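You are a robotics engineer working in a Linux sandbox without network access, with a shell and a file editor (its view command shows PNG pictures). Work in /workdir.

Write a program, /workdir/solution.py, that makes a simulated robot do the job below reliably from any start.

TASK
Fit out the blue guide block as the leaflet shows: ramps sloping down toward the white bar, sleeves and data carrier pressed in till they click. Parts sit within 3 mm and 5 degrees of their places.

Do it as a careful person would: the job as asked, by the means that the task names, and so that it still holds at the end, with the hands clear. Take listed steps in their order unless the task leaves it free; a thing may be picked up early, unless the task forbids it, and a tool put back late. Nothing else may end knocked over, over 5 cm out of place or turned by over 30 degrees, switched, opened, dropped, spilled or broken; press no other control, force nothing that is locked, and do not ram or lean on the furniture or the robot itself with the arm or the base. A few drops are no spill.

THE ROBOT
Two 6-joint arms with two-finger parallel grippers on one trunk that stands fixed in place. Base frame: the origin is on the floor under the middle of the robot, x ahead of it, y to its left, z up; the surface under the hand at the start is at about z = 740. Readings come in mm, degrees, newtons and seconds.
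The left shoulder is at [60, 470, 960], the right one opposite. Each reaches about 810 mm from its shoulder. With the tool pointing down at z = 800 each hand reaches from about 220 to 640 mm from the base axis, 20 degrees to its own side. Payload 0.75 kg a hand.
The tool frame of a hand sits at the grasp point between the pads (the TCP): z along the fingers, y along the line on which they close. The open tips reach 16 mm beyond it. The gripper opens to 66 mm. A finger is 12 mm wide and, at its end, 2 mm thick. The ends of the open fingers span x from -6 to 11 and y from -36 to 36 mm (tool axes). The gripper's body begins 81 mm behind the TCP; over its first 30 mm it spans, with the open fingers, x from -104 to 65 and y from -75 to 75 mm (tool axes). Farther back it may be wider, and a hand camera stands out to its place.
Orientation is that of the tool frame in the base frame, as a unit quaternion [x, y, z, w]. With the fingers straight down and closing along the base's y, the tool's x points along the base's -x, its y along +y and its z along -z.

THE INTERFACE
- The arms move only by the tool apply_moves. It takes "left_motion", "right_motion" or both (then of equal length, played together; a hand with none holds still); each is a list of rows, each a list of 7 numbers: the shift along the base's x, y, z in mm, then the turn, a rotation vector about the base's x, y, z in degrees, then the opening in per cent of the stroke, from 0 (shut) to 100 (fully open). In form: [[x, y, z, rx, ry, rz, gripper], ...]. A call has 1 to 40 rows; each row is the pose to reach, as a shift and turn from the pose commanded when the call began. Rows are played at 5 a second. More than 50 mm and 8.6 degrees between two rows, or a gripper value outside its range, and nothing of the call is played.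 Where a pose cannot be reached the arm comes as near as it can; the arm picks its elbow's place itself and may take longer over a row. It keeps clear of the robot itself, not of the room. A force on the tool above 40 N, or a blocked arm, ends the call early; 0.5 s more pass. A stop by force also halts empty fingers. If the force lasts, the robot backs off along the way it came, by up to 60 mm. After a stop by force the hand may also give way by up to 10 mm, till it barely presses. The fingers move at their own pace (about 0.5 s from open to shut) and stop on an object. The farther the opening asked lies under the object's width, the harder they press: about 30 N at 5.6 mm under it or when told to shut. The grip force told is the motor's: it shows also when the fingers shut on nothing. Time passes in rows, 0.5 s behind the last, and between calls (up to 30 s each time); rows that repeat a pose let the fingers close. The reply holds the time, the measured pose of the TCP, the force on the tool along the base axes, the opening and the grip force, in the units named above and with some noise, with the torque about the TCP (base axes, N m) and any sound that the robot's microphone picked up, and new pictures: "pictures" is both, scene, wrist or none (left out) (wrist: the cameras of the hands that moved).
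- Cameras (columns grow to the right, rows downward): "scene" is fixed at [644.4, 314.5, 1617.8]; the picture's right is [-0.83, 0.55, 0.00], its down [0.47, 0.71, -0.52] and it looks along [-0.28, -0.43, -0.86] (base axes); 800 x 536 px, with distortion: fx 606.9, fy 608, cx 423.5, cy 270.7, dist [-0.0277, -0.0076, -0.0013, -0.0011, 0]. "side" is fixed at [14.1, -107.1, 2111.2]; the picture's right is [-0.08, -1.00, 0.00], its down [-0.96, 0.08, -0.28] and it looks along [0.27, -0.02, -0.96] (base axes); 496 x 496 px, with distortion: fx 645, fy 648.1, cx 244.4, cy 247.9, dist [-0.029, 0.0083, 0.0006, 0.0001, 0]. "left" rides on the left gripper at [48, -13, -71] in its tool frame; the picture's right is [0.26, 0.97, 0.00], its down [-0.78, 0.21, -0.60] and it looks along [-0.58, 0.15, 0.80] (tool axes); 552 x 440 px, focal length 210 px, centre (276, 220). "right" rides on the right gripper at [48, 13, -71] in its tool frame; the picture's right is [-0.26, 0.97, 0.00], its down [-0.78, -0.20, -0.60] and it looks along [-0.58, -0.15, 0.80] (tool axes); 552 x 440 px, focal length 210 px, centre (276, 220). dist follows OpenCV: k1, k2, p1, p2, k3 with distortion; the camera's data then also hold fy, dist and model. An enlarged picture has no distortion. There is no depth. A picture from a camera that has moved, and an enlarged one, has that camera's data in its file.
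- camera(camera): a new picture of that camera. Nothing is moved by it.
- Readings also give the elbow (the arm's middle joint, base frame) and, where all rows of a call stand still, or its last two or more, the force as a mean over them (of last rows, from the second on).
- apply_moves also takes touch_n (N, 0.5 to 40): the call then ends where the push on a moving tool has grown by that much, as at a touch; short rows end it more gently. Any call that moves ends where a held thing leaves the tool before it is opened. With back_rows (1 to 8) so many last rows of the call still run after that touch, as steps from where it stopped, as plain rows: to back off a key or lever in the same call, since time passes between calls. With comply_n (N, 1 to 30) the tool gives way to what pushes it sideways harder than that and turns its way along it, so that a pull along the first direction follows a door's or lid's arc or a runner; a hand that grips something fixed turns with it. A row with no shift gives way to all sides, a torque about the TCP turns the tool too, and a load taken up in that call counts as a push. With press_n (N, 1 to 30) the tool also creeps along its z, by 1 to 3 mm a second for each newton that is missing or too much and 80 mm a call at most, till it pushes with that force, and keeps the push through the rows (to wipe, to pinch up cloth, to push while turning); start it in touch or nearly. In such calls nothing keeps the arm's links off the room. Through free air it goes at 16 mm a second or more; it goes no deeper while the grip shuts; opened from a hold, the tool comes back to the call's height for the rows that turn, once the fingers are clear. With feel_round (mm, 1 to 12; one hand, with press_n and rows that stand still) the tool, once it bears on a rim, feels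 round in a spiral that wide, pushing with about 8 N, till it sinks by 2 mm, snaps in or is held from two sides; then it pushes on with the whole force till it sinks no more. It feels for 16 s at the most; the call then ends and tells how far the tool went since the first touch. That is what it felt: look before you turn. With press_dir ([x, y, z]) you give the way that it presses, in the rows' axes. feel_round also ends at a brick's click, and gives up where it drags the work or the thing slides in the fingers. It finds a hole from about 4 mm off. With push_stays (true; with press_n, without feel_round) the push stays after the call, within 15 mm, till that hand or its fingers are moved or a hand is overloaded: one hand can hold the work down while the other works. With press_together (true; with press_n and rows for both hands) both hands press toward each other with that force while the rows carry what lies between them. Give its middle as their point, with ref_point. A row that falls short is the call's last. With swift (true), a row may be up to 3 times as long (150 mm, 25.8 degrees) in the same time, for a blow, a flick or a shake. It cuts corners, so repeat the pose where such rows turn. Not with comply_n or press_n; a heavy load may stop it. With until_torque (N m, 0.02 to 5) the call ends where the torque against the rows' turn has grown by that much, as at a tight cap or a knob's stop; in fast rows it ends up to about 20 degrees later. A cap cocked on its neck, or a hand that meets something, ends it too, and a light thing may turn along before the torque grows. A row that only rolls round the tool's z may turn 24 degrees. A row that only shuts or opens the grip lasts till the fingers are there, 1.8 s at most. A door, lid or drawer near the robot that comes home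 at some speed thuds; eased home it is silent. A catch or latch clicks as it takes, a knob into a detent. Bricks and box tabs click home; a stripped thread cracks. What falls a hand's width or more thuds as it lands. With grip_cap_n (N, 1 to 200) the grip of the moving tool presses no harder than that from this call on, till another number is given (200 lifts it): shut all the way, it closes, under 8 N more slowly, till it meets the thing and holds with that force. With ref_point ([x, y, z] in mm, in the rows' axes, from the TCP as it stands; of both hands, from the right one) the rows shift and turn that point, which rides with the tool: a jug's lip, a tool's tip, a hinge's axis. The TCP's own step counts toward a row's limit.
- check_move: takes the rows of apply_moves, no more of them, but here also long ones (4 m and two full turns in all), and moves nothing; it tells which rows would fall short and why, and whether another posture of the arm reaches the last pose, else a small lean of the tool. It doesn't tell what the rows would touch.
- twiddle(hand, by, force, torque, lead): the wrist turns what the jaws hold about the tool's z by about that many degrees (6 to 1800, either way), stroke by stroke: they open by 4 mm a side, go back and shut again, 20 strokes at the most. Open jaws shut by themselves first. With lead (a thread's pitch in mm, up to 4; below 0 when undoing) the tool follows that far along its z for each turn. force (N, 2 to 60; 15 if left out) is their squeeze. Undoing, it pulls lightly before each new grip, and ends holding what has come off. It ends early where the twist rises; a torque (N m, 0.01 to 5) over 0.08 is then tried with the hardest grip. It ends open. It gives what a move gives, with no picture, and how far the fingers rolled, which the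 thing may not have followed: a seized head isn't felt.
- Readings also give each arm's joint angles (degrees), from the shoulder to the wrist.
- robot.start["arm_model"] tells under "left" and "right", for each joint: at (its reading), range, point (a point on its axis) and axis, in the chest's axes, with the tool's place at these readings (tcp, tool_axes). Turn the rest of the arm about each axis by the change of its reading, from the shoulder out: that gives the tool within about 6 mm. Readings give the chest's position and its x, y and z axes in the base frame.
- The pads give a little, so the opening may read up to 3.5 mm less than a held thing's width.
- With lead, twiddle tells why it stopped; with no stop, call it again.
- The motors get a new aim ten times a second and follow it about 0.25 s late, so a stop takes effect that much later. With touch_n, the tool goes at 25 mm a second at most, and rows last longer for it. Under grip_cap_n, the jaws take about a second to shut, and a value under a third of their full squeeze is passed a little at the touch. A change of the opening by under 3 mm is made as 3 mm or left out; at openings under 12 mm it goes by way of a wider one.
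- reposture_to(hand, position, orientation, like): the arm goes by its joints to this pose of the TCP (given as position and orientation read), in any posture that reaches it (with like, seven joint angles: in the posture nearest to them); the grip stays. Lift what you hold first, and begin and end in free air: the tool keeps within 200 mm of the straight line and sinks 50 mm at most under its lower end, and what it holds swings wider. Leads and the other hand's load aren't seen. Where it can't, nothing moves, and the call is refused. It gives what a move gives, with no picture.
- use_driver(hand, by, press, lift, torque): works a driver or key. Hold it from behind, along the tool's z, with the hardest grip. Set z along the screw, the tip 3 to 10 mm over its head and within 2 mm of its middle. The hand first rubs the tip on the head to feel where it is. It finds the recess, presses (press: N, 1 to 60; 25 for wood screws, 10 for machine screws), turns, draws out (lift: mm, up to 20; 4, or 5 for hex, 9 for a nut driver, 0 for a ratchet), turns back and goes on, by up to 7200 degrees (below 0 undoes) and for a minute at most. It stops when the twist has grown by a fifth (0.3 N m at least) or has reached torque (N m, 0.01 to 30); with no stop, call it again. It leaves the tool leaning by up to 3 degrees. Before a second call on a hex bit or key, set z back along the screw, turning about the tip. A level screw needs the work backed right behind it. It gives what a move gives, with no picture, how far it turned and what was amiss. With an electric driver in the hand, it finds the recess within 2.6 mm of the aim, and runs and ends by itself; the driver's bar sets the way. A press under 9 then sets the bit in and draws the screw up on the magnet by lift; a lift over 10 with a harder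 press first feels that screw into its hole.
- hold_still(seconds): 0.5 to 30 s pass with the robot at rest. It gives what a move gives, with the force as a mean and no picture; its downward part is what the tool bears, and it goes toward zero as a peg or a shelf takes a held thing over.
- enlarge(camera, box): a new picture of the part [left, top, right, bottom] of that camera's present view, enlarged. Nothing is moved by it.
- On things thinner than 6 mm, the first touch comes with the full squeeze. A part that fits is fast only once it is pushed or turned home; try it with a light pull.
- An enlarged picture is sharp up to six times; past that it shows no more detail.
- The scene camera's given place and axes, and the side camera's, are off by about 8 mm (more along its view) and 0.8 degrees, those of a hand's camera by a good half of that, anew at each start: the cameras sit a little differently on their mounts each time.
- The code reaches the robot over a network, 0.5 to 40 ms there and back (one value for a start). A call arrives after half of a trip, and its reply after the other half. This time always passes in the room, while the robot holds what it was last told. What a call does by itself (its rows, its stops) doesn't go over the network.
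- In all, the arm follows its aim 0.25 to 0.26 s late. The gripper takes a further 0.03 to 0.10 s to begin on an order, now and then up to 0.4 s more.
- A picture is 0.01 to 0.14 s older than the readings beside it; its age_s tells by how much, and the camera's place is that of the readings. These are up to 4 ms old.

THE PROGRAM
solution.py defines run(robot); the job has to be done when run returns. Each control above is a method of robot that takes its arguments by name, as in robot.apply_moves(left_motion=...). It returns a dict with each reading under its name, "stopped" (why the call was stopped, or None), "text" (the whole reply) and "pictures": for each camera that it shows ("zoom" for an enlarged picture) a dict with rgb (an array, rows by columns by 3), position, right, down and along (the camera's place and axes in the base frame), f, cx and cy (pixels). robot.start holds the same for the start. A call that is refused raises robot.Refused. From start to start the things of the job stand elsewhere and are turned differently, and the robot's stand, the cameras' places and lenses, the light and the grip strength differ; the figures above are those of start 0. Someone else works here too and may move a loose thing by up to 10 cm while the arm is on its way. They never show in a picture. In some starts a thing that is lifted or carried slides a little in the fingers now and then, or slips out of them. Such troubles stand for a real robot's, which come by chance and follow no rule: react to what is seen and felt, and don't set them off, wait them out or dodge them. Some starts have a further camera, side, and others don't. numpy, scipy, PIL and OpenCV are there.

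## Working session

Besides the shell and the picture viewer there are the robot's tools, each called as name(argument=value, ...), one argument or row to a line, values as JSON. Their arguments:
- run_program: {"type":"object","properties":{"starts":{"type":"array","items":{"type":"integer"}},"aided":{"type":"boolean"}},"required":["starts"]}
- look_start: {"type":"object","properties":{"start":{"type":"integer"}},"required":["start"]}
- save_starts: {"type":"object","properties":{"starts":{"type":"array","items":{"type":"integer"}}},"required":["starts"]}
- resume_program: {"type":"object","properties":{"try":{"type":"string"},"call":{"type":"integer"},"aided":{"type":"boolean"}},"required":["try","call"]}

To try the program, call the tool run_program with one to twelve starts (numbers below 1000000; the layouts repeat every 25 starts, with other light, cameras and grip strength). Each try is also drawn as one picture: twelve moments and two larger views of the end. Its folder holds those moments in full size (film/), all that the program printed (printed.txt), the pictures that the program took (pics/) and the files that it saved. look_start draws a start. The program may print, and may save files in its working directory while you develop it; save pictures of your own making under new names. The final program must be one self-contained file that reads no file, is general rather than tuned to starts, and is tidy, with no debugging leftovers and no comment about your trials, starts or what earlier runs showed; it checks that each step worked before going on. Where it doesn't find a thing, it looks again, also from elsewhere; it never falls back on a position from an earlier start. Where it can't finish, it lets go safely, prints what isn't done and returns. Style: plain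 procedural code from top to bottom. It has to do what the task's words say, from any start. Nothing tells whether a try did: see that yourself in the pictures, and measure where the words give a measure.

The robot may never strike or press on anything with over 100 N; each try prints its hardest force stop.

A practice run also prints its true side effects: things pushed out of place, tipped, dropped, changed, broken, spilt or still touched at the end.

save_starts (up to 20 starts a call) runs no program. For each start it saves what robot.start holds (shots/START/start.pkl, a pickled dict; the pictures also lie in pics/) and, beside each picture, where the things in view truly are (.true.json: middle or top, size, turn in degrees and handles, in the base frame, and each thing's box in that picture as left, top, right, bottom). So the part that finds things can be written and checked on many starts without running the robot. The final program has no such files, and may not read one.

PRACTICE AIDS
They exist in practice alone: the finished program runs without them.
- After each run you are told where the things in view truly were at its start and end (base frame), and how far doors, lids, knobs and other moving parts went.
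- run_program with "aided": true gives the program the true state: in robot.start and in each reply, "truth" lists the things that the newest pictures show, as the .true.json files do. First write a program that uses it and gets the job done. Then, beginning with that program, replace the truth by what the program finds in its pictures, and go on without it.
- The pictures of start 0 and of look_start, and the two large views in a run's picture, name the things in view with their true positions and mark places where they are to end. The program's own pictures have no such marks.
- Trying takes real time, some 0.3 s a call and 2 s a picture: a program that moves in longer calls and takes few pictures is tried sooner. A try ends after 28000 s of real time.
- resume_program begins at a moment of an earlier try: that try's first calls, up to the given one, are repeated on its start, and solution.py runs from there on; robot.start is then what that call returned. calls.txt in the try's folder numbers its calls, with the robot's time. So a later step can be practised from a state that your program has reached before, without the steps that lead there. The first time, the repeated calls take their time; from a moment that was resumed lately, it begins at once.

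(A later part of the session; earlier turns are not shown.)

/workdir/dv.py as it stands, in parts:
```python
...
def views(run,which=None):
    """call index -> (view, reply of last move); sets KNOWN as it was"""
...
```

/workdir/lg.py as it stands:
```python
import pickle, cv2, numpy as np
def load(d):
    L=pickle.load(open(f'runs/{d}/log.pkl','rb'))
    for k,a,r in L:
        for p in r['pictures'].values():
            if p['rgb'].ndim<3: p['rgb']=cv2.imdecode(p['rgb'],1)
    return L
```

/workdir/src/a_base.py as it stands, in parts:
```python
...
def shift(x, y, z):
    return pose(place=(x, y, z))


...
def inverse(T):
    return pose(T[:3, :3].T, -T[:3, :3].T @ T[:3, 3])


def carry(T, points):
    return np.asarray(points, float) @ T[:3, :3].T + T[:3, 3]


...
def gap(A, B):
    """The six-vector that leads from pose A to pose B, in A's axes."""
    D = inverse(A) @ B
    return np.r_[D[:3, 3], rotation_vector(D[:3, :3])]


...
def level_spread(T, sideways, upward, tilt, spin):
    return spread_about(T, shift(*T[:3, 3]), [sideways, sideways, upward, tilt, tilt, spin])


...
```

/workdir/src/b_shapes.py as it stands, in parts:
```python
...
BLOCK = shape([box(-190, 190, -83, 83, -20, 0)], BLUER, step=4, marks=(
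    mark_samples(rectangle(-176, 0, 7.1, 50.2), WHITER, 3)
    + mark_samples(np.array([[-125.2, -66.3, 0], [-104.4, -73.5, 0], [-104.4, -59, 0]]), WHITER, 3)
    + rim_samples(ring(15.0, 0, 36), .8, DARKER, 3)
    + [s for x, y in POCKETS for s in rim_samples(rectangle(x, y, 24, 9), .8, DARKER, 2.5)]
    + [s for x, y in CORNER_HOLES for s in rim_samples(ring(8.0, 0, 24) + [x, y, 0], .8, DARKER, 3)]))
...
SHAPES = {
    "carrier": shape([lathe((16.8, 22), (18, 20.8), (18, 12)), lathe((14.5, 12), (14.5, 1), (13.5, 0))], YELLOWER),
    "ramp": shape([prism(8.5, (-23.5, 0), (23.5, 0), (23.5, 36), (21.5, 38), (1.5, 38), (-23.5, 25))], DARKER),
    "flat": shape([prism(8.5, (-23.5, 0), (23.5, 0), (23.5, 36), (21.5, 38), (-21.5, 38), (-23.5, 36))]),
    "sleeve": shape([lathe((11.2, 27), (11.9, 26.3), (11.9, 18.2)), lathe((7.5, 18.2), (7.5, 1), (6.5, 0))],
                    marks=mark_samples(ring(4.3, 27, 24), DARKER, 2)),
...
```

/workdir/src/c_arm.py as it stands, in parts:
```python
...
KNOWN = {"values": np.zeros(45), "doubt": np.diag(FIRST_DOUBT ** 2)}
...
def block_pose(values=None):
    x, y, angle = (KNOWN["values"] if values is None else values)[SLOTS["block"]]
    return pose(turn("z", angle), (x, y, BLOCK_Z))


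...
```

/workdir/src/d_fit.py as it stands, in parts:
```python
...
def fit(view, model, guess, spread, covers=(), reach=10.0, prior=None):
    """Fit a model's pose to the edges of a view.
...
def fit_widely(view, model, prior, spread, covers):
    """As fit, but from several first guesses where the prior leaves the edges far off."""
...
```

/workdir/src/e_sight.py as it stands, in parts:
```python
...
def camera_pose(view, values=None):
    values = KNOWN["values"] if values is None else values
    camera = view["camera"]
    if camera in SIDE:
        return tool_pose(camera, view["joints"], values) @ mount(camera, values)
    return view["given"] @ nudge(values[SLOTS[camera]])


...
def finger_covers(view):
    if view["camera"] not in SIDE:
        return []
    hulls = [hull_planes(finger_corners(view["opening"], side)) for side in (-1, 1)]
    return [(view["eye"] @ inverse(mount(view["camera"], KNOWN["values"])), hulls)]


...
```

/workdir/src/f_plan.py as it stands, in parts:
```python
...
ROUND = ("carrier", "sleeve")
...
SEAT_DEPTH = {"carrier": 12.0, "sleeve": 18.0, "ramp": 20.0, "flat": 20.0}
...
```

```bash
cd /workdir && cat src/h_find.py; grep -n "Setback" runs/014_start0/trace.txt | head -3; head -230 runs/014_start0/trace.txt | cut -c1-170 | sed -n 1,175p
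```

```text
# ---------------------------------------------------------------- finding things

# What a fit needs to count as a part: the share of its outline, the number of edge samples, and its range of shades.
LOOKS = {"carrier": (.6, 33, .3, 9), "sleeve": (.55, 48, .3, 9), "ramp": (.68, 55, 0, .55), "flat": (.68, 55, .5, 9)}


def part_covers(view, but=None):
    return finger_covers(view) + [(part["pose"], SHAPES[part["kind"]]["hulls"])
                                  for part in SCENE["parts"] if part is not but]


def covers_in(view, but=None):
    """What may hide a part in a view: the fingers, the other parts, the block and the furniture."""
    return part_covers(view, but) + [(np.eye(4), obstacles_but(*SCENE["parts"])[len(TABLE_AND_WALLS):])]


def from_above(view, z, step):
    """The view laid out on the plane at height z: its points, their colours, and which of them it shows."""
    x, y = np.meshgrid(np.arange(180, 830, step), np.arange(-690, 590, step), indexing="ij")
    points = np.stack([x, y, np.full(x.shape, z)], -1)
    return points, colours_at(blurred(view, .7), pixels(view, points)[0]), in_picture(view, points, 6)


def find_block(view):
    """Look for the block anywhere in a view: a broad blue patch with the block's edges and a white bar at one end."""
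    points, image, shown = from_above(view, BLOCK_Z, 5.0)
    blue = cv2.GaussianBlur(1.0 * (shown & (image[..., 2] > 1.6 * image[..., 0] + 8)), (0, 0), 13)
    middle = points.reshape(-1, 3)[blue.argmax()]
    guesses = [pose(turn("z", angle), middle) for angle in range(0, 180, 4)]
    T = search(view, BLOCK, guesses, part_covers(view), 70, 7, (8, 6, 1, 3), 5)["pose"]
    bars = carry(T, [[[x, y, 0] for y in range(-40, 41, 10)] for x in (-176, 176)])
    white = np.median(colours_at(blurred(view, .7), pixels(view, bars)[0])[..., 0], axis=1)
    if white.max() < max(2 * white.min(), .8 * view["level"]) or not in_picture(view, bars[white.argmax()]).all():
        return False
    before = {name: value.copy() for name, value in KNOWN.items()}
    forget("block", [*T[:2, 3], heading(T[:, 0]) + 180 * white.argmax()])
    if see_block(view, part_covers(view), 250):
        return True
    KNOWN.update(before)
    return False


def find_leaflet(view):
    """The leaflet's board stands beyond the block and faces the robot."""
    guesses = [pose(turn("z", angle), (x, y, TABLE_Z)) for angle in range(-24, 25, 3)
               for x in range(630, 880, 60) for y in range(-390, 270, 60)]
    return search(view, LEAFLET, guesses, covers_in(view), 30, 7.5, (8, 4, .7, 3), 5)


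def sites_in(view, z):
    """Places on the plane at height z where edges of several directions meet, as they do round a part."""
    points, image, shown = from_above(view, z + 15, 2.0)
    across, along = (cv2.Sobel(cv2.GaussianBlur(image, (0, 0), .8), -1, k, 1 - k) / 3 for k in (1, 0))
    weight = shown / ((across ** 2 + along ** 2).sum(-1) + (.12 * view["level"]) ** 2)
    a, b, c = (cv2.GaussianBlur((u * v).sum(-1) * weight, (0, 0), 5.5)
               for u, v in ((across, across), (across, along), (along, along)))
    busy = (a + c) / 2 - np.hypot((a - c) / 2, b)
    peaks = (busy == cv2.dilate(busy, np.ones((13, 13)))) & (busy > .07)
    sites = points[peaks][np.argsort(-busy[peaks])]
    return sites[~hidden(sites, view["eye"][:3, 3], covers_in(view), 0)] - 15 * UP


def convincing(view, kind, found, slack=0.0):
    """Whether a fit has found enough of a part's outline, round a patch of the right shade that is not blue."""
    least_share, least_count, darkest, brightest = LOOKS[kind]
    inner = carry(found["pose"], PART_BULK[kind] * [.6, .6, .3] + .62 * height_of(kind) * UP)
    colour = np.median(colours_at(blurred(view, 2), pixels(view, inner)[0]), axis=0)
    found["shade"] = colour.max() / view["level"], (colour[2] - colour[0]) / (colour[2] + colour[0] + 10) #DEV
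    return (found["share"] > least_share - slack and found["count"] > least_count * (1 - 4 * slack)
            and darkest < colour.max() / view["level"] < brightest and colour[2] < 1.6 * colour[0] + 8)


def identify(view, site, kinds, span):
    """The unknown part that explains a site best, or None. One that has fallen over must fit clearly better."""
    covers, candidates = covers_in(view), []
    for kind in kinds:
        known = [middle_of(kind, part["pose"]) for part in SCENE["parts"] if part["kind"] == kind]
        for rests, credit, tilt in ((RESTS[kind][:1], 1, .5), (RESTS[kind][1:], .85, 4))[:1 + SCENE["fallen"]]:
            guesses = [pose(turn("z", angle), site) @ rest for rest in rests
                       for angle in range(0, 1 if spins_freely(kind, rest) else 360, 15)]
            found = search(view, SHAPES[kind], guesses, covers, span, 3, (3, 4, tilt, 6))
            new = all(np.linalg.norm(middle - middle_of(kind, found["pose"])) > 22 for middle in known)
            if new and convincing(view, kind, found):
                candidates.append((credit * worth(found), kind, found))
    if not candidates:
        return None
    _, kind, found = max(candidates, key=lambda candidate: candidate[0])
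    part = {"kind": kind, "pose": found["pose"], "seat": None}
    part["fit"] = found #DEV
    print("   found", view["camera"], kind, middle_of(kind, found["pose"]), found["pose"][2, :3], round(heading(found["pose"][:, 0])), round(found["share"], 2), round(found["count"])) #DEV
    snap("found", view, [found]) #DEV
    return part


def missing_kinds():
    kinds = [kind for kind, _ in STEPS]
    for part in SCENE["parts"]:
        kinds.remove(part["kind"])
    return sorted(set(kinds))


def over_block(points, margin=0.0):
    return (abs(carry(inverse(block_pose()), points)[..., :2]) < np.array([190, 83]) + margin).all(-1)


def scan(robot, view):
    """Look closely at each unexplained site of a view, and add the missing parts that are found there."""
    sites, closer = sites_in(view, TABLE_Z), None
    if SCENE["fallen"]:
        on_top = sites_in(view, BLOCK_Z)
        sites = np.vstack([sites, on_top[over_block(on_top)]])
    while len(sites) and missing_kinds():
        near = np.flatnonzero(in_picture(closer, sites + 15 * UP, 80)) if closer else []
        chosen = near[0] if len(near) else 0
        site, sites = sites[chosen], np.delete(sites, chosen, axis=0)
        if not len(near):
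            distance = np.linalg.norm(site - view["eye"][:3, 3])
            closer = look_closer(robot, view["camera"], site + 15 * UP, np.clip(2.2 * distance / view["f"], 1.2, 3.5))
        part = identify(closer, site, missing_kinds(), 30)
        if part:
            SCENE["parts"].append(part)
            sites = sites[~hidden(sites + 15 * UP, view["eye"][:3, 3], part_covers(view)[-1:], 5)]


def lose(part):
    SCENE["parts"] = [other for other in SCENE["parts"] if other is not part]


# From where a hand looks at the block (distance, tilt, roll), and over the table (place, tilt, roll).
OVERLOOKS = ((190, 25, 0), (150, 15, 70), (110, 35, -60), (110, 15, -140), (130, 40, 20), (100, 15, 0))
SURVEY_SPOTS = (((470, 130), 25, 150), ((280, 130), 0, -60), ((480, 400), 20, -150), ((560, 280), 30, 150),
                ((300, 330), 0, 60), ((420, 560), 10, 100))


def overlook(robot, hand, distance, tilt, roll):
    """Look down on the block with a hand, and learn from it. Tells whether the block was seen."""
    tool = pointing_at(hand, block_pose()[:3, 3] + [-20, 60 * SIDE[hand], 0], tilt, roll * SIDE[hand], distance)
    travel(robot, hand, nearest_reached(hand, tool))
    view = look(robot, hand)
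    return bool(see_block(view, part_covers(view)) or find_block(view))


def survey_views(robot):
    """Views of the table, one after the other: by the fixed cameras, then by the hands from several places."""
    for hand in SIDE:
        park(robot, hand)
    for camera in LENSES:
        if camera not in SIDE:
            yield look(robot, camera)
    for (x, y), tilt, roll in SURVEY_SPOTS:
        for hand, side in SIDE.items():
            make_way(robot, hand)
            tool = pointing_at(hand, np.array([x, y * side, 960]), tilt, roll * side, 0)
            travel(robot, hand, nearest_reached(hand, tool))
            yield look(robot, hand)


def seek_block(robot):
    if not any(find_block(view) for view in survey_views(robot)):
        raise Setback("the block is not seen")


def seek_parts(robot):
    """Look over the table till no part is missing; in a second round also for parts that have fallen over."""
    for _ in range(2):
        for view in survey_views(robot):
            see_block(view, part_covers(view))
            scan(robot, view)
            if not missing_kinds():
                return
        if SCENE["fallen"]:
            return
        SCENE["fallen"] = True


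def calibrate(robot, hand):
    """Learn the errors of an arm and of its camera from several views of the block."""
    make_way(robot, hand)
    for _ in range(3):
        if sum(overlook(robot, hand, *setting) for setting in OVERLOOKS) >= 5:
            return
        forget(hand)
        seek_block(robot)
        make_way(robot, hand)
    raise Setback(f"the {hand} hand's camera does not make out the block")


def get_bearings(robot):
    """Find the block, calibrate both arms on it, and find the leaflet and the parts."""
    views = [as_view(camera, picture) for camera, picture in LENSES.items()]
    for hand in SIDE:
        anchor_aim(robot, hand)
    seek_block(robot)
    for hand in SIDE:
        calibrate(robot, hand)
    for view in itertools.chain(views, survey_views(robot)):
        see_block(view)
        found = find_leaflet(view)
        if found["share"] > .88 and found["count"] > 75:
            SCENE["fixtures"]["leaflet"] = found["pose"]
            break
    seek_parts(robot)
179:Setback: the flat does not go home
208:Setback: the flat does not go home
238:Setback: the flat does not go home
   found scene flat [546.74 -91.88 768.27] [0.   0.01 1.  ] -176 0.91 116
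      @ 37 found
   found scene sleeve [ 542.35 -180.15  755.26] [-0.   -0.01  1.  ] 0 0.8 85
      @ 37 found
   found scene flat [354.91 138.94 763.  ] [-0. -0.  1.] -145 0.91 90
      @ 38 found
   found scene ramp [432.92 143.03 767.98] [0. 0. 1.] 102 0.82 109
      @ 38 found
   found scene sleeve [ 563.72 -232.51  756.49] [-0.01 -0.01  1.  ] 0 0.81 86
      @ 39 found
   found scene carrier [ 578.73 -417.4   751.32] [-0. -0.  1.] -2 0.83 65
      @ 40 found
   found scene sleeve [ 437.   -531.86  753.4 ] [-0.   -0.01  1.  ] 0 0.77 87
      @ 42 found
   found scene sleeve [ 517.94 -532.34  754.88] [ 0.   -0.01  1.  ] 0 0.75 85
      @ 42 found
   found side ramp [496.34 182.73 762.62] [-0.    0.01  1.  ] -92 0.92 92
      @ 52 found
STEP carrier (0, 0) 53
   take right 0.6 0.0 [ 578.72 -417.41  740.32] tilt 0 cam 0.0 36.0 0 [  6.51  48.42  71.23  -1.48  62.83 -38.8 ]
     block 80 (array([ 0.56, -0.6 , -0.04]), array([ 0.19, -0.2 ,  0.02,  0.02, -0.  ,  0.03]), np.float64(0.5), 51)
       other 1.0     measure carrier [-1.59 -1.53  0.4   0.07 -0.06 -0.15] 0.88 50 [ 1.26 -0.69] True
      @ 57 carrier
     line_up 0 [-1.35 -0.72 -1.15] 0.37
     line_up 1 [ 0.06  0.57 -0.28] 0.4
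     sink -16.8 [0.08 0.59 0.5 ] [1.9 0.3 3.9]
     width 34.4
   put 0 [ 0.  0. -8.]
       other 1.0     measure carrier [-0.5  -0.29  0.55 -0.41  0.56 -0.01] 0.79 45 [ 0.8  -0.64] True
      @ 67 carrier
     block 307 (array([0.01, 0.05, 0.15]), array([-0.28,  0.16,  0.46,  0.09,  0.12,  0.02]), np.float64(0.94), 285)
     line_up 0 [-0.31  0.47  1.  ] 0.16
     line_up 1 [0.18 0.66 0.8 ] 0.08
     line_up 2 [ 0.22 -0.8  -0.22] 0.1
     line_up 3 [0.65 0.5  0.08] 0.15
     line_up 4 [ 0.26  0.08 -0.11] 0.07
     sink -11.1 [-0.04  0.15 -5.23] [-0.6 -1.4 13.4]
   BLOCKED
   put 0 [ 0.  0. -8.]
       other 1.0     measure carrier [-0.06  0.01  0.36 -0.04  0.18 -0.01] 0.77 44 [ 0.81 -0.65] True
      @ 76 carrier
     block 303 (array([ 0.07,  0.08, -0.06]), array([-0.21,  0.15,  0.27,  0.06,  0.11, -0.01]), np.float64(0.92), 279)
     line_up 0 [ 0.85 -0.46  0.05] 0.19
     line_up 1 [ 0.27  0.34 -0.72] 0.07
     sink -11.7 [ 0.06 -0.06 -5.39] [-1.3 -1.9 13.7]
   BLOCKED
   put 0 [ 0.  0. -8.]
       other 1.04     measure carrier [ 0.11  0.17  0.08  0.57 -0.44  0.  ] 0.78 44 [ 0.79 -0.65] True
      @ 82 carrier
     block 302 (array([ 0.5 , -0.44, -0.1 ]), array([-0.22, -0.04,  0.38,  0.02,  0.15, -0.01]), np.float64(0.92), 276)
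     line_up 0 [-0.05 -0.14  0.69] 0.33
     sink -10.3 [-0.53 -0.92 -6.79] [ 3.5  3.  18.3]
   BLOCKED
   put 0 [ 0.  0. -8.]
       other 0.98     measure carrier [ 0.07  0.05 -0.03  0.17 -0.21  0.  ] 0.8 45 [ 0.79 -0.64] True
      @ 87 carrier
     block 308 (array([-0.13,  0.18,  0.09]), array([-0.13,  0.15,  0.2 ,  0.06,  0.05,  0.01]), np.float64(0.93), 285)
     line_up 0 [ 0.22 -1.48 -0.15] 0.14
     line_up 1 [-0.31  0.19 -0.03] 0.14
     sink -11.0 [-0.52  0.29 -0.54] [2.9 3.5 3.7]
     sink -1.5 [-0.44  0.4   0.09] [2.6 3.  4.1]
     block 432 (array([-0.11,  0.02, -0.03]), array([-0.11,  0.01, -0.16, -0.  ,  0.04, -0.  ]), np.float64(0.92), 398)
       other 1.0     measure carrier [ 0.19 -0.09  1.68  0.1   0.38 -0.02] 0.92 53 [ 1.09 -0.66] True
      @ 97 carrier
   press right 0.09 0 [ 45.84  36.39  76.12  -1.37  69.83 -26.84]
     line_up 0 [-0.1  -1.28  0.  ] 0.39
     line_up 1 [0.84 1.54 0.21] 0.39
     line_up 2 [-0.66 -0.34 -0.32] 0.4
     sink -4.3 [-0.64 -0.5  -0.58] [2.7 2.1 7. ]
   # 105 apply_moves None ['heard: snap']
     push 14 [ 0.43 -0.06 -1.16] [ 7.8  7.9 23.4] ['snap']
     block 382 (array([-0.04, -0.15,  0.02]), array([-0.13,  0.09,  0.05,  0.05,  0.05,  0.  ]), np.float64(0.94), 361)
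       other 1.0     measure carrier [ 0.14  0.06  0.36 -0.15  0.22 -0.  ] 0.95 36 [ 1.12 -0.68] True
      @ 110 carrier
STEP ramp (-78, -32) 111
   take left 0.5 0.1 [496.44 182.78 743.62] tilt 7 cam 0.13 17.0 0 [ -32.03   44.69   76.27   -4.81   57.5  -114.48]
     block 17 False
       other 1.0       other 0.14     measure ramp [-0.24  1.07 -1.59 -0.17  0.2  -0.59] 0.68 65 [0.34 0.03] True
      @ 116 ramp
     line_up 0 [ 0.1   0.73 -0.15] 0.25
     sink -23.2 [-0.33  0.45 -0.25] [ 2.4 -2.2  4.4]
     width 16.4
   put 0 [-78. -32. -13.]
       other 1.01       other 0.18     measure ramp [ 1.34  1.94  1.18  2.21 -1.48  0.91] 0.71 62 [0.24 0.02] True
      @ 125 ramp
     block 160 (array([-0.  ,  0.76,  0.01]), array([-0.13,  0.15,  0.37,  0.04,  0.04,  0.  ]), np.float64(0.94), 153)
     line_up 0 [-0.35 -0.92 -0.78] 0.15
     line_up 1 [ 0.02  0.74 -1.41] 0.21
     line_up 2 [ 0.8  -0.68  0.67] 0.28
     line_up 3 [-0.33 -0.4   1.03] 0.31
     sink -10.0 [-1.75  1.44 -2.2 ] [ 1.7 -5.   4.6]
     sink -8.2 [-1.7   1.28  1.77] [-1.5  2.   3.3]
     block 232 (array([ 0.63,  0.26, -0.33]), array([-0.02,  0.15, -0.34,  0.06,  0.07, -0.04]), np.float64(0.83), 211)
       other 0.99       other 0.0     measure ramp [ 0.75  0.1   1.13 -0.44  0.71 -0.06] 0.93 46 [0.28 0.04] True
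      @ 137 ramp
STEP ramp (-78, 32) 138
   take left 3.2 0.0 [432.85 143.02 748.98] tilt 0 cam -0.0 17.0 0 [ -41.77   40.84   82.09    2.66   59.31 -142.12]
     block 94 (array([-0.6 , -0.16,  0.33]), array([-0.06,  0.08,  0.15, -0.  , -0.02,  0.03]), np.float64(0.66), 69)
       other 1.12       other 0.36     measure ramp [-4.28  1.64 -3.92  0.09  0.22  0.31] 0.63 64 [0.32 0.05] True
      @ 142 ramp
     line_up 0 [-1.86  0.39 -1.57] 0.43
     line_up 1 [ 1.02 -0.41  1.05] 0.28
     sink -22.0 [ 0.22 -1.15 -0.51] [ 2.2 -1.2  4.8]
     width 16.4
   put 2 [-132.  -32.    0.]
       other 1.02       other 0.22     measure ramp [ 1.77 -0.42 -3.35  0.1  -1.05 -0.66] 0.79 62 [0.21 0.03] True
      @ 152 ramp
     block 280 (array([ 0.07, -0.32, -0.2 ]), array([ 0.  , -0.02,  0.37,  0.05,  0.02, -0.03]), np.float64(0.88), 247)
     line_up 0 [-0.47 -1.14  1.82] 0.25
     sink -2.2 [-0.75 -0.67 -1.46] [ 6.8 -8.6  8.1]
     sink -1.5 [-1.   -0.42 -1.36] [  8.2 -12.9  10.5]
   take right 0.3 0.1 [385.59  18.19 825.38] tilt 7 cam 0.13 17.0 0 [ 53.67  52.47  44.34   5.45  82.25 117.86]
     block 507 (array([-0.78,  0.32,  0.09]), array([ 0.12,  0.21,  0.52,  0.05, -0.09,  0.02]), np.float64(0.93), 471)
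       other 0.97       other 0.06     measure ramp [ 0.56  0.97  1.84 -1.27 -0.05 -0.62] 0.52 49 [0.38 0.02] True
      @ 164 ramp
     line_up 0 [-1.37 -0.64  0.51] 0.18
     line_up 1 [ 1.44  1.82 -0.44] 0.14
     line_up 2 [-0.53 -0.02  0.1 ] 0.23
     sink -22.9 [ 0.19 -0.62 -0.05] [-3.2 -4.6  3.2]
     width 16.4
   put 0 [-78.  32. -13.]
       other 1.06       other 0.18     measure ramp [-1.41  1.76  0.21  2.61  1.01  0.64] 0.76 73 [0.24 0.01] True
      @ 174 ramp
     block 223 (array([ 0.29, -0.25, -0.01]), array([ 0.09, -0.01,  0.44,  0.01, -0.01, -0.  ]), np.float64(0.9), 204)
     line_up 0 [-0.02  0.65  1.  ] 0.29
     line_up 1 [0.76 0.3  0.78] 0.48
     line_up 2 [ 0.25 -0.21  0.1 ] 0.31
     sink -10.9 [-1.3  -0.95 -2.49] [4.  3.9 4. ]
     sink -8.5 [-1.38 -0.65 -0.02] [4.8 2.4 5.5]
     block 388 (array([0.07, 0.09, 0.01]), array([-0.01,  0.01,  0.19, -0.01,  0.01,  0.  ]), np.float64(0.91), 355)
       other 1.02       other 0.01     measure ramp [-0.19  0.    1.75 -0.51 -0.25 -0.45] 0.86 59 [0.29 0.02] True
      @ 185 ramp
STEP flat (78, -32) 186
   take right 1.8 1.4 [546.72 -92.04 749.27] tilt 15 cam -0.26 17.0 0 [ 41.3   59.13  46.49 -11.92  65.45  44.09]
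     block 72 (array([-0.  ,  0.33,  0.04]), array([ 0.01,  0.08,  0.01,  0.01, -0.  ,  0.01]), np.float64(0.94), 69)
       other 2.78     measure flat [ 4.    4.11 -5.96 -0.3   0.29 -0.03] 0.95 68 [ 0.89 -0.03] True
      @ 190 flat
     line_up 0 [-0.34  0.95  0.65] 0.13
     sink -20.3 [-0.41  0.38 -1.33] [4.2 3.2 3.8]
     width 16.4
   put 0 [ 78. -32. -15.]
       other 0.99     measure flat [-0.52 -0.59  0.97  0.92  2.2   0.88] 0.96 85 [ 0.82 -0.03] True
      @ 199 flat
     block 159 (array([ 0.04,  0.11, -0.13]), array([-0.03,  0.08,  0.15,  0.03,  0.02, -0.02]), np.float64(0.93), 149)
     line_up 0 [-0.67 -0.04 -0.06] 0.27
     line_up 1 [ 0.71  0.29 -0.68] 0.34
     line_up 2 [ 0.34  0.14 -0.33] 0.38
     sink -11.3 [-0.11 -1.39  1.29] [2.7 3.7 4.5]
     sink -6.7 [-0.17 -1.6  -2.19] [2.  3.2 7.1]
     block 171 (array([ 0.12, -0.22,  0.11]), array([ 0.13, -0.01, -0.37,  0.02, -0.05,  0.01]), np.float64(0.93), 161)
       other 1.1     measure flat [-0.68  0.08  2.1   0.09 -0.67 -0.17] 0.97 67 [ 1.13 -0.03] True
      @ 210 flat
   press right 0.24 0 [ 41.58  21.69  99.75  -1.43  60.91 122.74]
     line_up 0 [-0.88 -0.54 -1.09] 0.16
     line_up 1 [0.34 0.74 0.63] 0.19
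     sink -3.4 [0.36 0.6  0.13] [2.2 0.8 5.7]
     push 6 [-0.33 -0.09 -1.55] [ 4.5  3.9 17.3] []
     push 12 [-0.57 -0.12 -1.44] [-0.4 -0.9 18.3] []
     block 165 (array([-0.08, -0.19,  0.01]), array([ 0.18, -0.01, -0.53,  0.01, -0.07,  0.  ]), np.float64(0.94), 156)
       other 1.0     measure flat [-0.79 -0.13  3.4   0.3  -1.06 -0.06] 0.97 54 [ 1.2  -0.03] True
      @ 223 flat
   press right 0.04 0 [ 41.67  21.54  99.69  -1.44  61.12 122.76]
     line_up 0 [-0.31 -0.07  0.42] 0.25
     sink -3.6 [-0.34 -0.38 -0.08] [1.3 1.5 5. ]
     push 6 [-0.77 -0.38 -3.19] [ 5.4  5.1 11.9] []
     push 12 [-0.77 -0.4  -3.  ] [-0.5 -1.1 15.3] []
     block 166 (array([ 0.04, -0.07, -0.  ]), array([ 0.16,  0.09, -0.27,  0.04, -0.05, -0.  ]), np.float64(0.95), 158)
       other 1.0     measure flat [-0.69 -0.09  3.58  0.2  -0.91 -0.02] 0.97 54 [ 1.19 -0.03] True
      @ 235 flat
   press right 0.05 0 [ 41.65  21.5   99.72  -1.45  61.14 122.76]
     line_up 0 [0.71 0.77 0.84] 0.36
     line_up 1 [-0.97  0.13 -0.62] 0.28
     sink -4.6 [ 0.09 -0.2   0.1 ] [1.6 2.2 5.8]
     push 6 [-0.05 -0.01 -2.94] [ 0.3 -0.3 10.6] []
     push 12 [-0.15 -0.09 -2.96] [-1.2 -1.8 13.9] []
```

```bash
cd /workdir && cat mont.py | head -20; ls runs/014_start0 | head -50; ls runs/014_start0/pics | head -5; python - <<'E'
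import json,glob
f=sorted(glob.glob('shots/0/*.true.json')+glob.glob('shots/0/pics/*.true.json'))
print(f)
d=json.load(open(f[0]))
for t in (d if isinstance(d,list) else d.get('things',d)): print(str(t)[:300])
E
```

```text
import sys, numpy as np
from PIL import Image, ImageDraw
def mont(files, out, cols=2, scale=1.0, gamma=1.0, labels=None):
    ims=[Image.open(f).convert('RGB') if isinstance(f,str) else Image.fromarray(f) for f in files]
    ims=[i.resize((int(i.width*scale),int(i.height*scale)),Image.LANCZOS) for i in ims]
    w=max(i.width for i in ims); h=max(i.height for i in ims)
    rows=(len(ims)+cols-1)//cols
    M=Image.new('RGB',(w*cols,h*rows))
    for k,i in enumerate(ims):
        if gamma!=1: i=Image.fromarray((255*(np.asarray(i)/255.)**gamma).astype(np.uint8))
        d=ImageDraw.Draw(i); d.text((3,3),labels[k] if labels else (files[k][-28:] if isinstance(files[k],str) else str(k)),fill=(255,255,0))
        M.paste(i,((k%cols)*w,(k//cols)*h))
    M.save(out)
if __name__=='__main__':
    mont(sys.argv[5:],sys.argv[1],int(sys.argv[2]),float(sys.argv[3]),float(sys.argv[4]))
calls.txt
dbg_037_found.jpg
dbg_038_found.jpg
dbg_039_found.jpg
dbg_040_found.jpg
dbg_042_found.jpg
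dbg_052_found.jpg
dbg_057_carrier.jpg
dbg_067_carrier.jpg
dbg_076_carrier.jpg
dbg_082_carrier.jpg
dbg_087_carrier.jpg
dbg_097_carrier.jpg
dbg_110_carrier.jpg
dbg_116_ramp.jpg
dbg_125_ramp.jpg
dbg_137_ramp.jpg
dbg_142_ramp.jpg
dbg_152_ramp.jpg
dbg_164_ramp.jpg
dbg_174_ramp.jpg
dbg_185_ramp.jpg
dbg_190_flat.jpg
dbg_199_flat.jpg
dbg_210_flat.jpg
dbg_223_flat.jpg
dbg_235_flat.jpg
dbg_248_flat.jpg
dbg_252_flat.jpg
dbg_265_flat.jpg
dbg_277_flat.jpg
dbg_289_flat.jpg
dbg_293_flat.jpg
dbg_305_flat.jpg
dbg_317_flat.jpg
dbg_331_flat.jpg
dbg_335_flat.jpg
dbg_347_flat.jpg
dbg_359_flat.jpg
dbg_371_flat.jpg
dbg_375_flat.jpg
dbg_389_flat.jpg
dbg_401_flat.jpg
dbg_413_flat.jpg
dbg_417_flat.jpg
dbg_429_flat.jpg
dbg_441_flat.jpg
dbg_454_flat.jpg
dbg_458_flat.jpg
dbg_470_flat.jpg
000_left.json
000_left.png
000_right.json
000_right.png
000_scene.json
['shots/0/pics/000_left.true.json', 'shots/0/pics/000_right.true.json', 'shots/0/pics/000_scene.true.json', 'shots/0/pics/000_side.true.json']
{'name': 'guide block', 'centre': [405.0, -115.0, 782.0], 'size': [390.0, 170.0, 85.0], 'yaw': -93.0, 'tilt': 0, 'foot_top_z': [740.0, 825.0], 'box': [0, 0, 322, 243]}
{'name': 'ramp shoe', 'centre': [424.0, 139.0, 759.0], 'size': [47.0, 17.0, 38.0], 'yaw': 102.0, 'tilt': 0, 'foot_top_z': [740.0, 778.0], 'box': [311, 182, 347, 205]}
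{'name': 'ramp shoe', 'centre': [491.0, 181.0, 759.0], 'size': [47.0, 17.0, 38.0], 'yaw': -93.0, 'tilt': 0, 'foot_top_z': [740.0, 778.0], 'box': [319, 218, 342, 241]}
{'name': 'flat shoe', 'centre': [538.0, -98.0, 759.0], 'size': [47.0, 17.0, 38.0], 'yaw': 3.0, 'tilt': 0, 'foot_top_z': [740.0, 778.0]}
{'name': 'flat shoe', 'centre': [348.0, 136.0, 759.0], 'size': [47.0, 17.0, 38.0], 'yaw': 35.0, 'tilt': 0, 'foot_top_z': [740.0, 778.0], 'box': [338, 123, 362, 167]}
{'name': 'bolt sleeve', 'centre': [555.0, -237.0, 753.0], 'size': [24.0, 24.0, 27.0], 'yaw': 68.0, 'tilt': 0, 'foot_top_z': [740.0, 767.0]}
{'name': 'bolt sleeve', 'centre': [534.0, -183.0, 753.0], 'size': [24.0, 24.0, 27.0], 'yaw': 58.0, 'tilt': 0, 'foot_top_z': [740.0, 767.0]}
{'name': 'bolt sleeve', 'centre': [508.0, -536.0, 753.0], 'size': [24.0, 24.0, 27.0], 'yaw': 171.0, 'tilt': 0, 'foot_top_z': [740.0, 767.0]}
{'name': 'bolt sleeve', 'centre': [428.0, -534.0, 753.0], 'size': [24.0, 24.0, 27.0], 'yaw': 131.0, 'tilt': 0, 'foot_top_z': [740.0, 767.0]}
{'name': 'data carrier', 'centre': [570.0, -420.0, 751.0], 'size': [36.0, 36.0, 22.0], 'yaw': 78.0, 'tilt': 0, 'foot_top_z': [740.0, 762.0]}
```

View /workdir/runs/014_start0/dbg_223_flat.jpg

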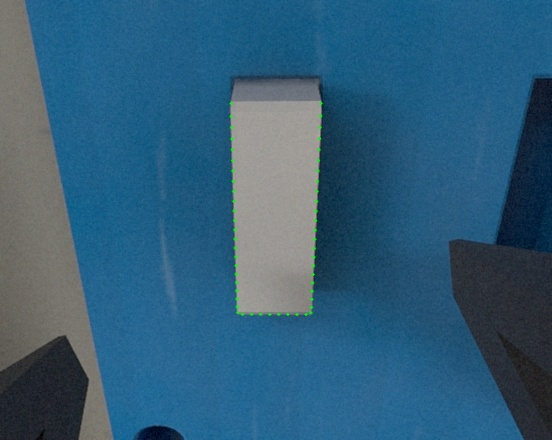

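```bash
cd /workdir && cat dv.py; cat > t36.py <<'E'
exec(open('dv.py').read())
import sys,re
def resid(view,kind,T,covers,sig=(.4,.01,.01,.5)):
    f=fit_widely(view,SHAPES[kind],T,level_spread(T,*sig),covers)
    uv,normal,points,res,close,col=f['dbg']
    return f,points,res,close
for run,items in [('014_start0',[(137,'ramp',(-78,-32)),(185,'ramp',(-78,32)),(210,'flat',(78,-32)),(223,'flat',(78,-32)),(235,'flat',(78,-32)),(110,'carrier',(0,0))])]:
    L,V=views('runs/'+run)
    for c,kind,place in items:
        v=V[c]; KNOWN.update(v['known']); v['eye']=camera_pose(v)
        b=V[c-1]; b['eye']=camera_pose(b)
        fb=fit(b,BLOCK,block_pose(),level_spread(block_pose(),1,1,.3,.3),finger_covers(b),3)
        T=fb['pose']@shift(*place,-SEAT_DEPTH[kind])
        cov=finger_covers(v)+[(fb['pose'],BLOCK['hulls'])]
        f,p,r,cl=resid(v,kind,T,cov)
        print(c,kind,gap(T,f['pose']),'eye',carry(inverse(T),v['eye'][:3,3]).round())
        g={}
        for pp,rr,cc in zip(p,r,cl):
            if cc<.3: continue
            if kind in ROUND: key=(round(np.hypot(*pp[:2]),1),round(pp[2]))
            else: key=(round(pp[0],1) if abs(abs(pp[1])-8.5)>.3 or abs(pp[0])>23.4 else '*',round(pp[1],1) if abs(abs(pp[1])-8.5)<.3 else '*',round(pp[2]) if abs(pp[2]-round(pp[2]))<.01 and round(pp[2]) in(38,36,25) else '*')
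            g.setdefault(key,[]).append(rr)
        for k,x in g.items():
            if len(x)>2: print('    ',k,len(x),np.mean(x).round(2),np.std(x).round(2))
E
OMP_NUM_THREADS=1 python t36.py; grep -v "line_up\|@ " runs/014_start12/trace.txt | cut -c1-150 | sed -n 10,90p
```

```text
import pickle, json, glob, time
import kin
from lg import load
from mont import mont
for f in sorted(glob.glob('/workdir/src/[a-y]_*.py')): exec(compile(open(f).read(),f,'exec'))
np.set_printoptions(precision=2,suppress=True,linewidth=200)
def show(view,fits,k=1,gamma=.7,crop=None):
    im=cv2.resize((255*(view['rgb']/255.)**gamma).astype(np.uint8),None,fx=k,fy=k,interpolation=cv2.INTER_CUBIC); allu=[]
    for f in fits:
        if not f or 'dbg' not in f: continue
        for u,c in zip((f['dbg'][0]+.5)*k-.5,f['dbg'][4]):
            cv2.circle(im,(int(u[0]*8),int(u[1]*8)),7,(int(255*(1-c)),int(255*c),0),-1,cv2.LINE_AA,3); allu.append(u)
    if crop and allu:
        c=np.mean(allu,0); im=cv2.getRectSubPix(im,(crop,crop),(float(c[0]),float(c[1])))
    return im
LOG=[]
def snap(*a): pass
def truthB(r):
    th=[t for t in r['truth'] if t['name']=='guide block'][0]; return pose(turn('z',th['yaw']),[*th['centre'][:2],825])
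def setarm(r):
    for h in SIDE: ARM[h].update(joints=read_joints(h,r),opening=r[h+'_gripper_width'])
def views(run,which=None):
    """call index -> (view, reply of last move); sets KNOWN as it was"""
    L=load(run); out={}; cam=None
    for i,(k,kw,r) in enumerate(L):
        if 'left_position' in r: last=r
        if r['pictures'] and r.get('known') and (which is None or i in which):
            KNOWN.update(r['known']); setarm(last)
            for c,p in r['pictures'].items(): out[i]=as_view(kw['camera'] if c=='zoom' else c,p); out[i]['known']=r['known']; out[i]['scene']=pickle.loads(r['scene']) if 'scene' in r else None
    return L,out
def magnify(v,X,half,k,gamma=.7):
    c=np.round(pixels(v,X)[0]).astype(int)-half; im=cv2.warpAffine(v['rgb'],np.array([[k,0,(-c[0]+.5)*k-.5],[0,k,(-c[1]+.5)*k-.5]],float),(2*half*k,2*half*k),flags=cv2.INTER_CUBIC)
    im=(255*(im/255.)**gamma).astype(np.uint8)
    def dots(P,col=(255,0,0)):
        for u in (pixels(v,P)[0]-c+.5)*k-.5: cv2.circle(im,(int(u[0]*8),int(u[1]*8)),9,col,-1,cv2.LINE_AA,3)
    return im,dots
STEP carrier (0, 0) 51
   take right 0.7 0.0 [ 605.41 -485.1   738.72] tilt 0 cam -0.0 36.0 0 [ -1.02  52.03  64.05  -0.6   63.5  145.1 ]
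     block 74 (array([ 0.09,  0.07, -0.12]), array([ 0.11, -0.15,  0.42, -0.05,  0.  ,  0.01]), np.float64(0.77), 59)
       other 1.0     measure carrier [-0.63  1.32  2.04 -0.06  0.11 -0.73] 0.91 52 [ 1.2  -0.62] True
     sink -16.6 [-0.28  0.1  -0.59] [-8.4 -0.7  4.7]
     width 34.4
   put 0 [ 0.  0. -8.]
       other 1.02     measure carrier [ 1.23  0.56  0.54  0.38 -0.75  0.02] 0.84 45 [ 0.9  -0.71] True
     block 254 (array([-0.57,  0.27,  0.08]), array([-0.12, -0.03,  0.33, -0.03,  0.02,  0.01]), np.float64(0.89), 225)
     sink -12.7 [-0.4  -0.07  0.06] [ 0.3 -0.4  5. ]
     sink -0.9 [-0.02 -0.33 -0.34] [0.8 0.6 5.2]
     block 267 (array([-0.08, -0.08, -0.02]), array([-0.08, -0.  ,  0.14,  0.01,  0.03, -0.  ]), np.float64(0.92), 246)
       other 1.0     measure carrier [-0.06  0.01  1.58 -0.22 -0.04 -0.1 ] 0.94 53 [ 1.15 -0.7 ] True
   press right 0.06 0 [ 45.8   29.26  88.6   -0.37  61.74 147.89]
     sink -4.3 [ 0.78 -0.27 -0.36] [1.9 1.4 5.7]
     push 14 [-0.25  0.11 -0.92] [ 0.4 -1.3 19.5] []
   # 84 apply_moves None ['heard: snap']
     push 20 [-0.01  0.18 -1.96] [-0.3 -1.3 24.9] ['snap']
     block 299 (array([-0.04,  0.01,  0.05]), array([-0.02,  0.11,  0.22,  0.04,  0.01,  0.01]), np.float64(0.9), 270)
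       other 1.0     measure carrier [-0.02  0.02  0.37 -0.28  0.04  0.01] 0.96 36 [ 1.18 -0.71] True
STEP ramp (-78, -32) 90
   take left 0.7 0.3 [459.9  148.83 746.19] tilt 15 cam 0.26 17.0 0 [ -34.6    39.65   87.68  -13.18   45.59 -123.72]
     block 141 (array([0.47, 0.06, 0.21]), array([ 0.36,  0.2 ,  0.67, -0.01, -0.09,  0.04]), np.float64(0.84), 119)
       other 1.05       other 0.21     measure ramp [ 2.28  2.2  -3.17 -0.19 -0.19  0.28] 0.51 35 [ 0.39 -0.01] False
Setback: the ramp is not where it was
   found scene ramp [459.68 150.07 764.79] [0. 0. 1.] -78 0.93 108
   take left 0.7 0.3 [459.77 150.04 745.79] tilt 15 cam 0.26 17.0 0 [ -34.47   39.66   87.89  -13.33   45.35 -123.5 ]
     block 132 (array([ 0.06, -0.03,  0.03]), array([ 0.17,  0.11,  0.34,  0.02, -0.05,  0.01]), np.float64(0.84), 111)
       other 1.05       other 0.28     measure ramp [ 3.63  2.08 -2.84 -0.12 -0.17  0.39] 0.51 37 [ 0.38 -0.02] True
     sink -20.8 [ 1.18 -0.81 -0.09] [-6.3  3.6  3.3]
     width 16.0
   put 0 [-78. -32. -13.]
       other 1.0       other 0.2     measure ramp [ 1.4   0.14  0.95 -0.72 -2.18  0.21] 0.78 43 [ 0.27 -0.03] True
     block 151 (array([ 0.02, -0.38, -0.07]), array([-0.32, -0.06,  0.32,  0.02,  0.13, -0.01]), np.float64(0.91), 135)
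     sink -12.3 [-0.29  1.71 -1.14] [ 3.2 -6.2  5. ]
     sink -7.1 [-0.15  1.78  1.61] [  6.3 -11.8   4. ]
     block 238 (array([-0.26, -0.07, -0.09]), array([-0.15, -0.1 , -0.17, -0.03,  0.04, -0.01]), np.float64(0.94), 224)
       other 0.99       other 0.02     measure ramp [ 0.45 -0.12  1.89 -0.24  0.52 -0.06] 0.9 45 [ 0.3  -0.02] True
   press right 0.57 0 [53.93 36.92 73.23 -0.38 69.44 -1.93]
     sink -3.7 [ 1.13 -0.62  0.19] [-0.1 -1.5  3.9]
     push 6 [-0.04  0.34 -1.53] [ 0.2  0.1 12.4] []
     push 12 [-0.04  0.34 -1.61] [-4.1 -6.8 15.3] []
     block 270 (array([-0.31,  0.69, -0.02]), array([-0.04,  0.03,  0.22, -0.04,  0.01,  0.  ]), np.float64(0.98), 261)
       other 1.05       other 0.0     measure ramp [ 0.74 -0.04  0.83  0.79  0.6   0.57] 0.83 48 [0.25 0.04] True
STEP ramp (-78, 32) 151
   take left 2.6 1.0 [410.79 163.85 746.28] tilt 30 cam 0.5 17.0 0 [-28.29  39.17  94.03 -36.72  55.68 -63.49]
     block 45 False
       other 0.82       other 0.33     measure ramp [ 0.54  2.52 -3.16 -0.58 -0.06 -0.05] 0.73 61 [ 0.26 -0.02] True
     sink -23.4 [-1.64 -0.44 -0.22] [ 4.1 -2.1  5.4]
     width 16.0
   put 0 [-78.  32. -13.]
       other 0.97       other 0.43     measure ramp [ 0.3  -0.7  -0.76 -1.55 -0.07 -0.6 ] 0.77 39 [ 0.22 -0.04] True
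     block 140 (array([0.56, 0.02, 0.02]), array([ 0.12, -0.17,  1.32, -0.06, -0.03,  0.  ]), np.float64(0.88), 122)
     sink -10.9 [-0.31  1.65 -8.15] [-3.1  1.2  7.1]
   BLOCKED
   put 0 [-78.  32. -13.]
       other 1.0       other 0.28     measure ramp [-0.13  0.11 -1.15  0.07 -2.89 -0.62] 0.82 47 [ 0.22 -0.03] True
     block 140 (array([-0.67, -1.35,  0.14]), array([-0.26, -0.31,  0.32, -0.02,  0.06, -0.  ]), np.float64(0.91), 132)
     sink -9.8 [-0.35  0.81 -5.95] [ 5.1 -4.6  9.8]
   BLOCKED
   put 0 [-78.  32. -13.]
       other 1.1       other 0.26     measure ramp [-0.11  0.    0.04  0.07 -0.1  -0.15] 0.82 48 [ 0.24 -0.03] True
     block 130 (array([-0.23, -0.42,  0.2 ]), array([-0.13, -0.06,  0.13,  0.  ,  0.04,  0.02]), np.float64(0.92), 123)
     sink -10.5 [ 0.68  0.38 -5.77] [ 0.  -0.7 10. ]
   BLOCKED
   put 0 [-78.  32. -13.]
       other 0.91       other 0.16     measure ramp [ 0.44 -0.04  0.04 -0.11 -0.9  -0.21] 0.83 51 [ 0.23 -0.02] True
     block 125 (array([-1.67, -1.52,  0.41]), array([-0.54, -0.38, -0.1 , -0.04,  0.1 ,  0.01]), np.float64(0.94), 123)
     sink -10.6 [ 0.06  0.12 -2.51] [-0.3 -1.5  5.2]
     sink -8.5 [-0.38  0.16 -0.04] [-7.9  7.5  5.1]
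     block 226 (array([-0.41,  0.02,  0.1 ]), array([-0.01, -0.2 , -0.17, -0.08, -0.02,  0.01]), np.float64(0.86), 195)
       other 3.96       other 0.56     measure ramp [ 2.72  0.95  6.23 -0.54 -4.81 -0.34] 0.78 52 [ 0.27 -0.02] True
   press right 0.61 0 [48.58 44.95 57.47 -0.35 77.18 -1.99]
     sink -4.6 [ 0.79 -0.81  1.54] [-5.3 -8.5  3.1]
     push 6 [-0.72 -0.02 -5.09] [-1.3 -2.6  6.5] []
     push 12 [-0.6  0.  -5.3] [ 2.7  1.2 15.1] []
     block 230 (array([-0.31, -0.02, -0.04]), array([ 0.08,  0.03, -0.04,  0.02, -0.05, -0.01]), np.float64(0.86), 199)
       other 0.95       other 0.01     measure ramp [0.83 0.25 1.25 0.38 0.52 0.41] 0.81 53 [0.26 0.04] True
STEP flat (78, -32) 223
   take left 4.6 1.2 [561.45 120.99 744.74] tilt 15 cam 0.27 17.0 0 [ -30.09   61.41   43.59  -12.33   70.6  -113.19]
     block 171 (array([ 0.27,  0.69, -0.1 ]), array([ 0.32,  0.11,  0.87, -0.04, -0.08,  0.02]), np.float64(0.71), 125)Traceback (most recent call last):
  File "/workdir/t36.py", line 8, in <module>
    L,V=views('runs/'+run)
        ~~~~~^^^^^^^^^^^^^
  File "<string>", line 24, in views
  File "/workdir/lg.py", line 3, in load
    L=pickle.load(open(f'runs/{d}/log.pkl','rb'))
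                  ~~~~^^^^^^^^^^^^^^^^^^^^^^^^^^
FileNotFoundError: [Errno 2] No such file or directory: 'runs/runs/014_start0/log.pkl'
```

```bash
cd /workdir && sed -i "s#views('runs/'+run)#views(run)#" t36.py && OMP_NUM_THREADS=1 python t36.py; python mont.py my/a.png 3 .8 1 runs/014_start0/dbg_{116,125,137,142,164,199}_*.jpg
```

```text
137 ramp [ 0.32  0.19  0.   -0.    0.   -0.03] eye [ 38.  14. 153.]
     ('*', np.float64(-8.5), '*') 15 0.07 0.1
     ('*', np.float64(-8.5), 38) 10 0.0 0.03
     ('*', np.float64(8.5), '*') 5 0.22 0.04
     (np.float64(-23.5), '*', 25) 8 -0.04 0.02
185 ramp [ 0.83 -0.13 -0.    0.    0.   -0.05] eye [-40.  19. 162.]
     (np.float64(23.5), '*', 36) 8 0.05 0.03
     (np.float64(23.5), np.float64(8.5), '*') 6 0.01 0.08
     ('*', np.float64(-8.5), '*') 15 0.02 0.07
     ('*', np.float64(-8.5), 38) 10 0.05 0.03
     ('*', np.float64(8.5), 38) 4 0.18 0.17
210 flat [ 0.64 -0.38 -0.    0.    0.    0.4 ] eye [-68.  12. 149.]
     (np.float64(-23.5), np.float64(-8.5), '*') 7 0.12 0.04
     ('*', np.float64(-8.5), 38) 21 0.05 0.16
     (np.float64(23.5), '*', 36) 7 0.14 0.05
     (np.float64(23.5), np.float64(8.5), '*') 7 0.19 0.05
223 flat [ 0.91  0.1  -0.   -0.    0.   -0.08] eye [-53.  -0. 168.]
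     (np.float64(23.5), '*', 36) 8 0.08 0.01
     ('*', np.float64(8.5), 38) 21 -0.02 0.03
235 flat [ 0.97  0.23 -0.   -0.    0.   -0.04] eye [-55.  -0. 171.]
     ('*', np.float64(-8.5), 38) 4 -0.14 0.12
     (np.float64(23.5), '*', 36) 8 0.09 0.02
     ('*', np.float64(8.5), 38) 21 -0.01 0.04
110 carrier [ 0.02  0.2  -0.   -0.    0.   -0.01] eye [ 49. -25. 160.]
     (np.float64(18.0), 21) 29 0.04 0.05
```

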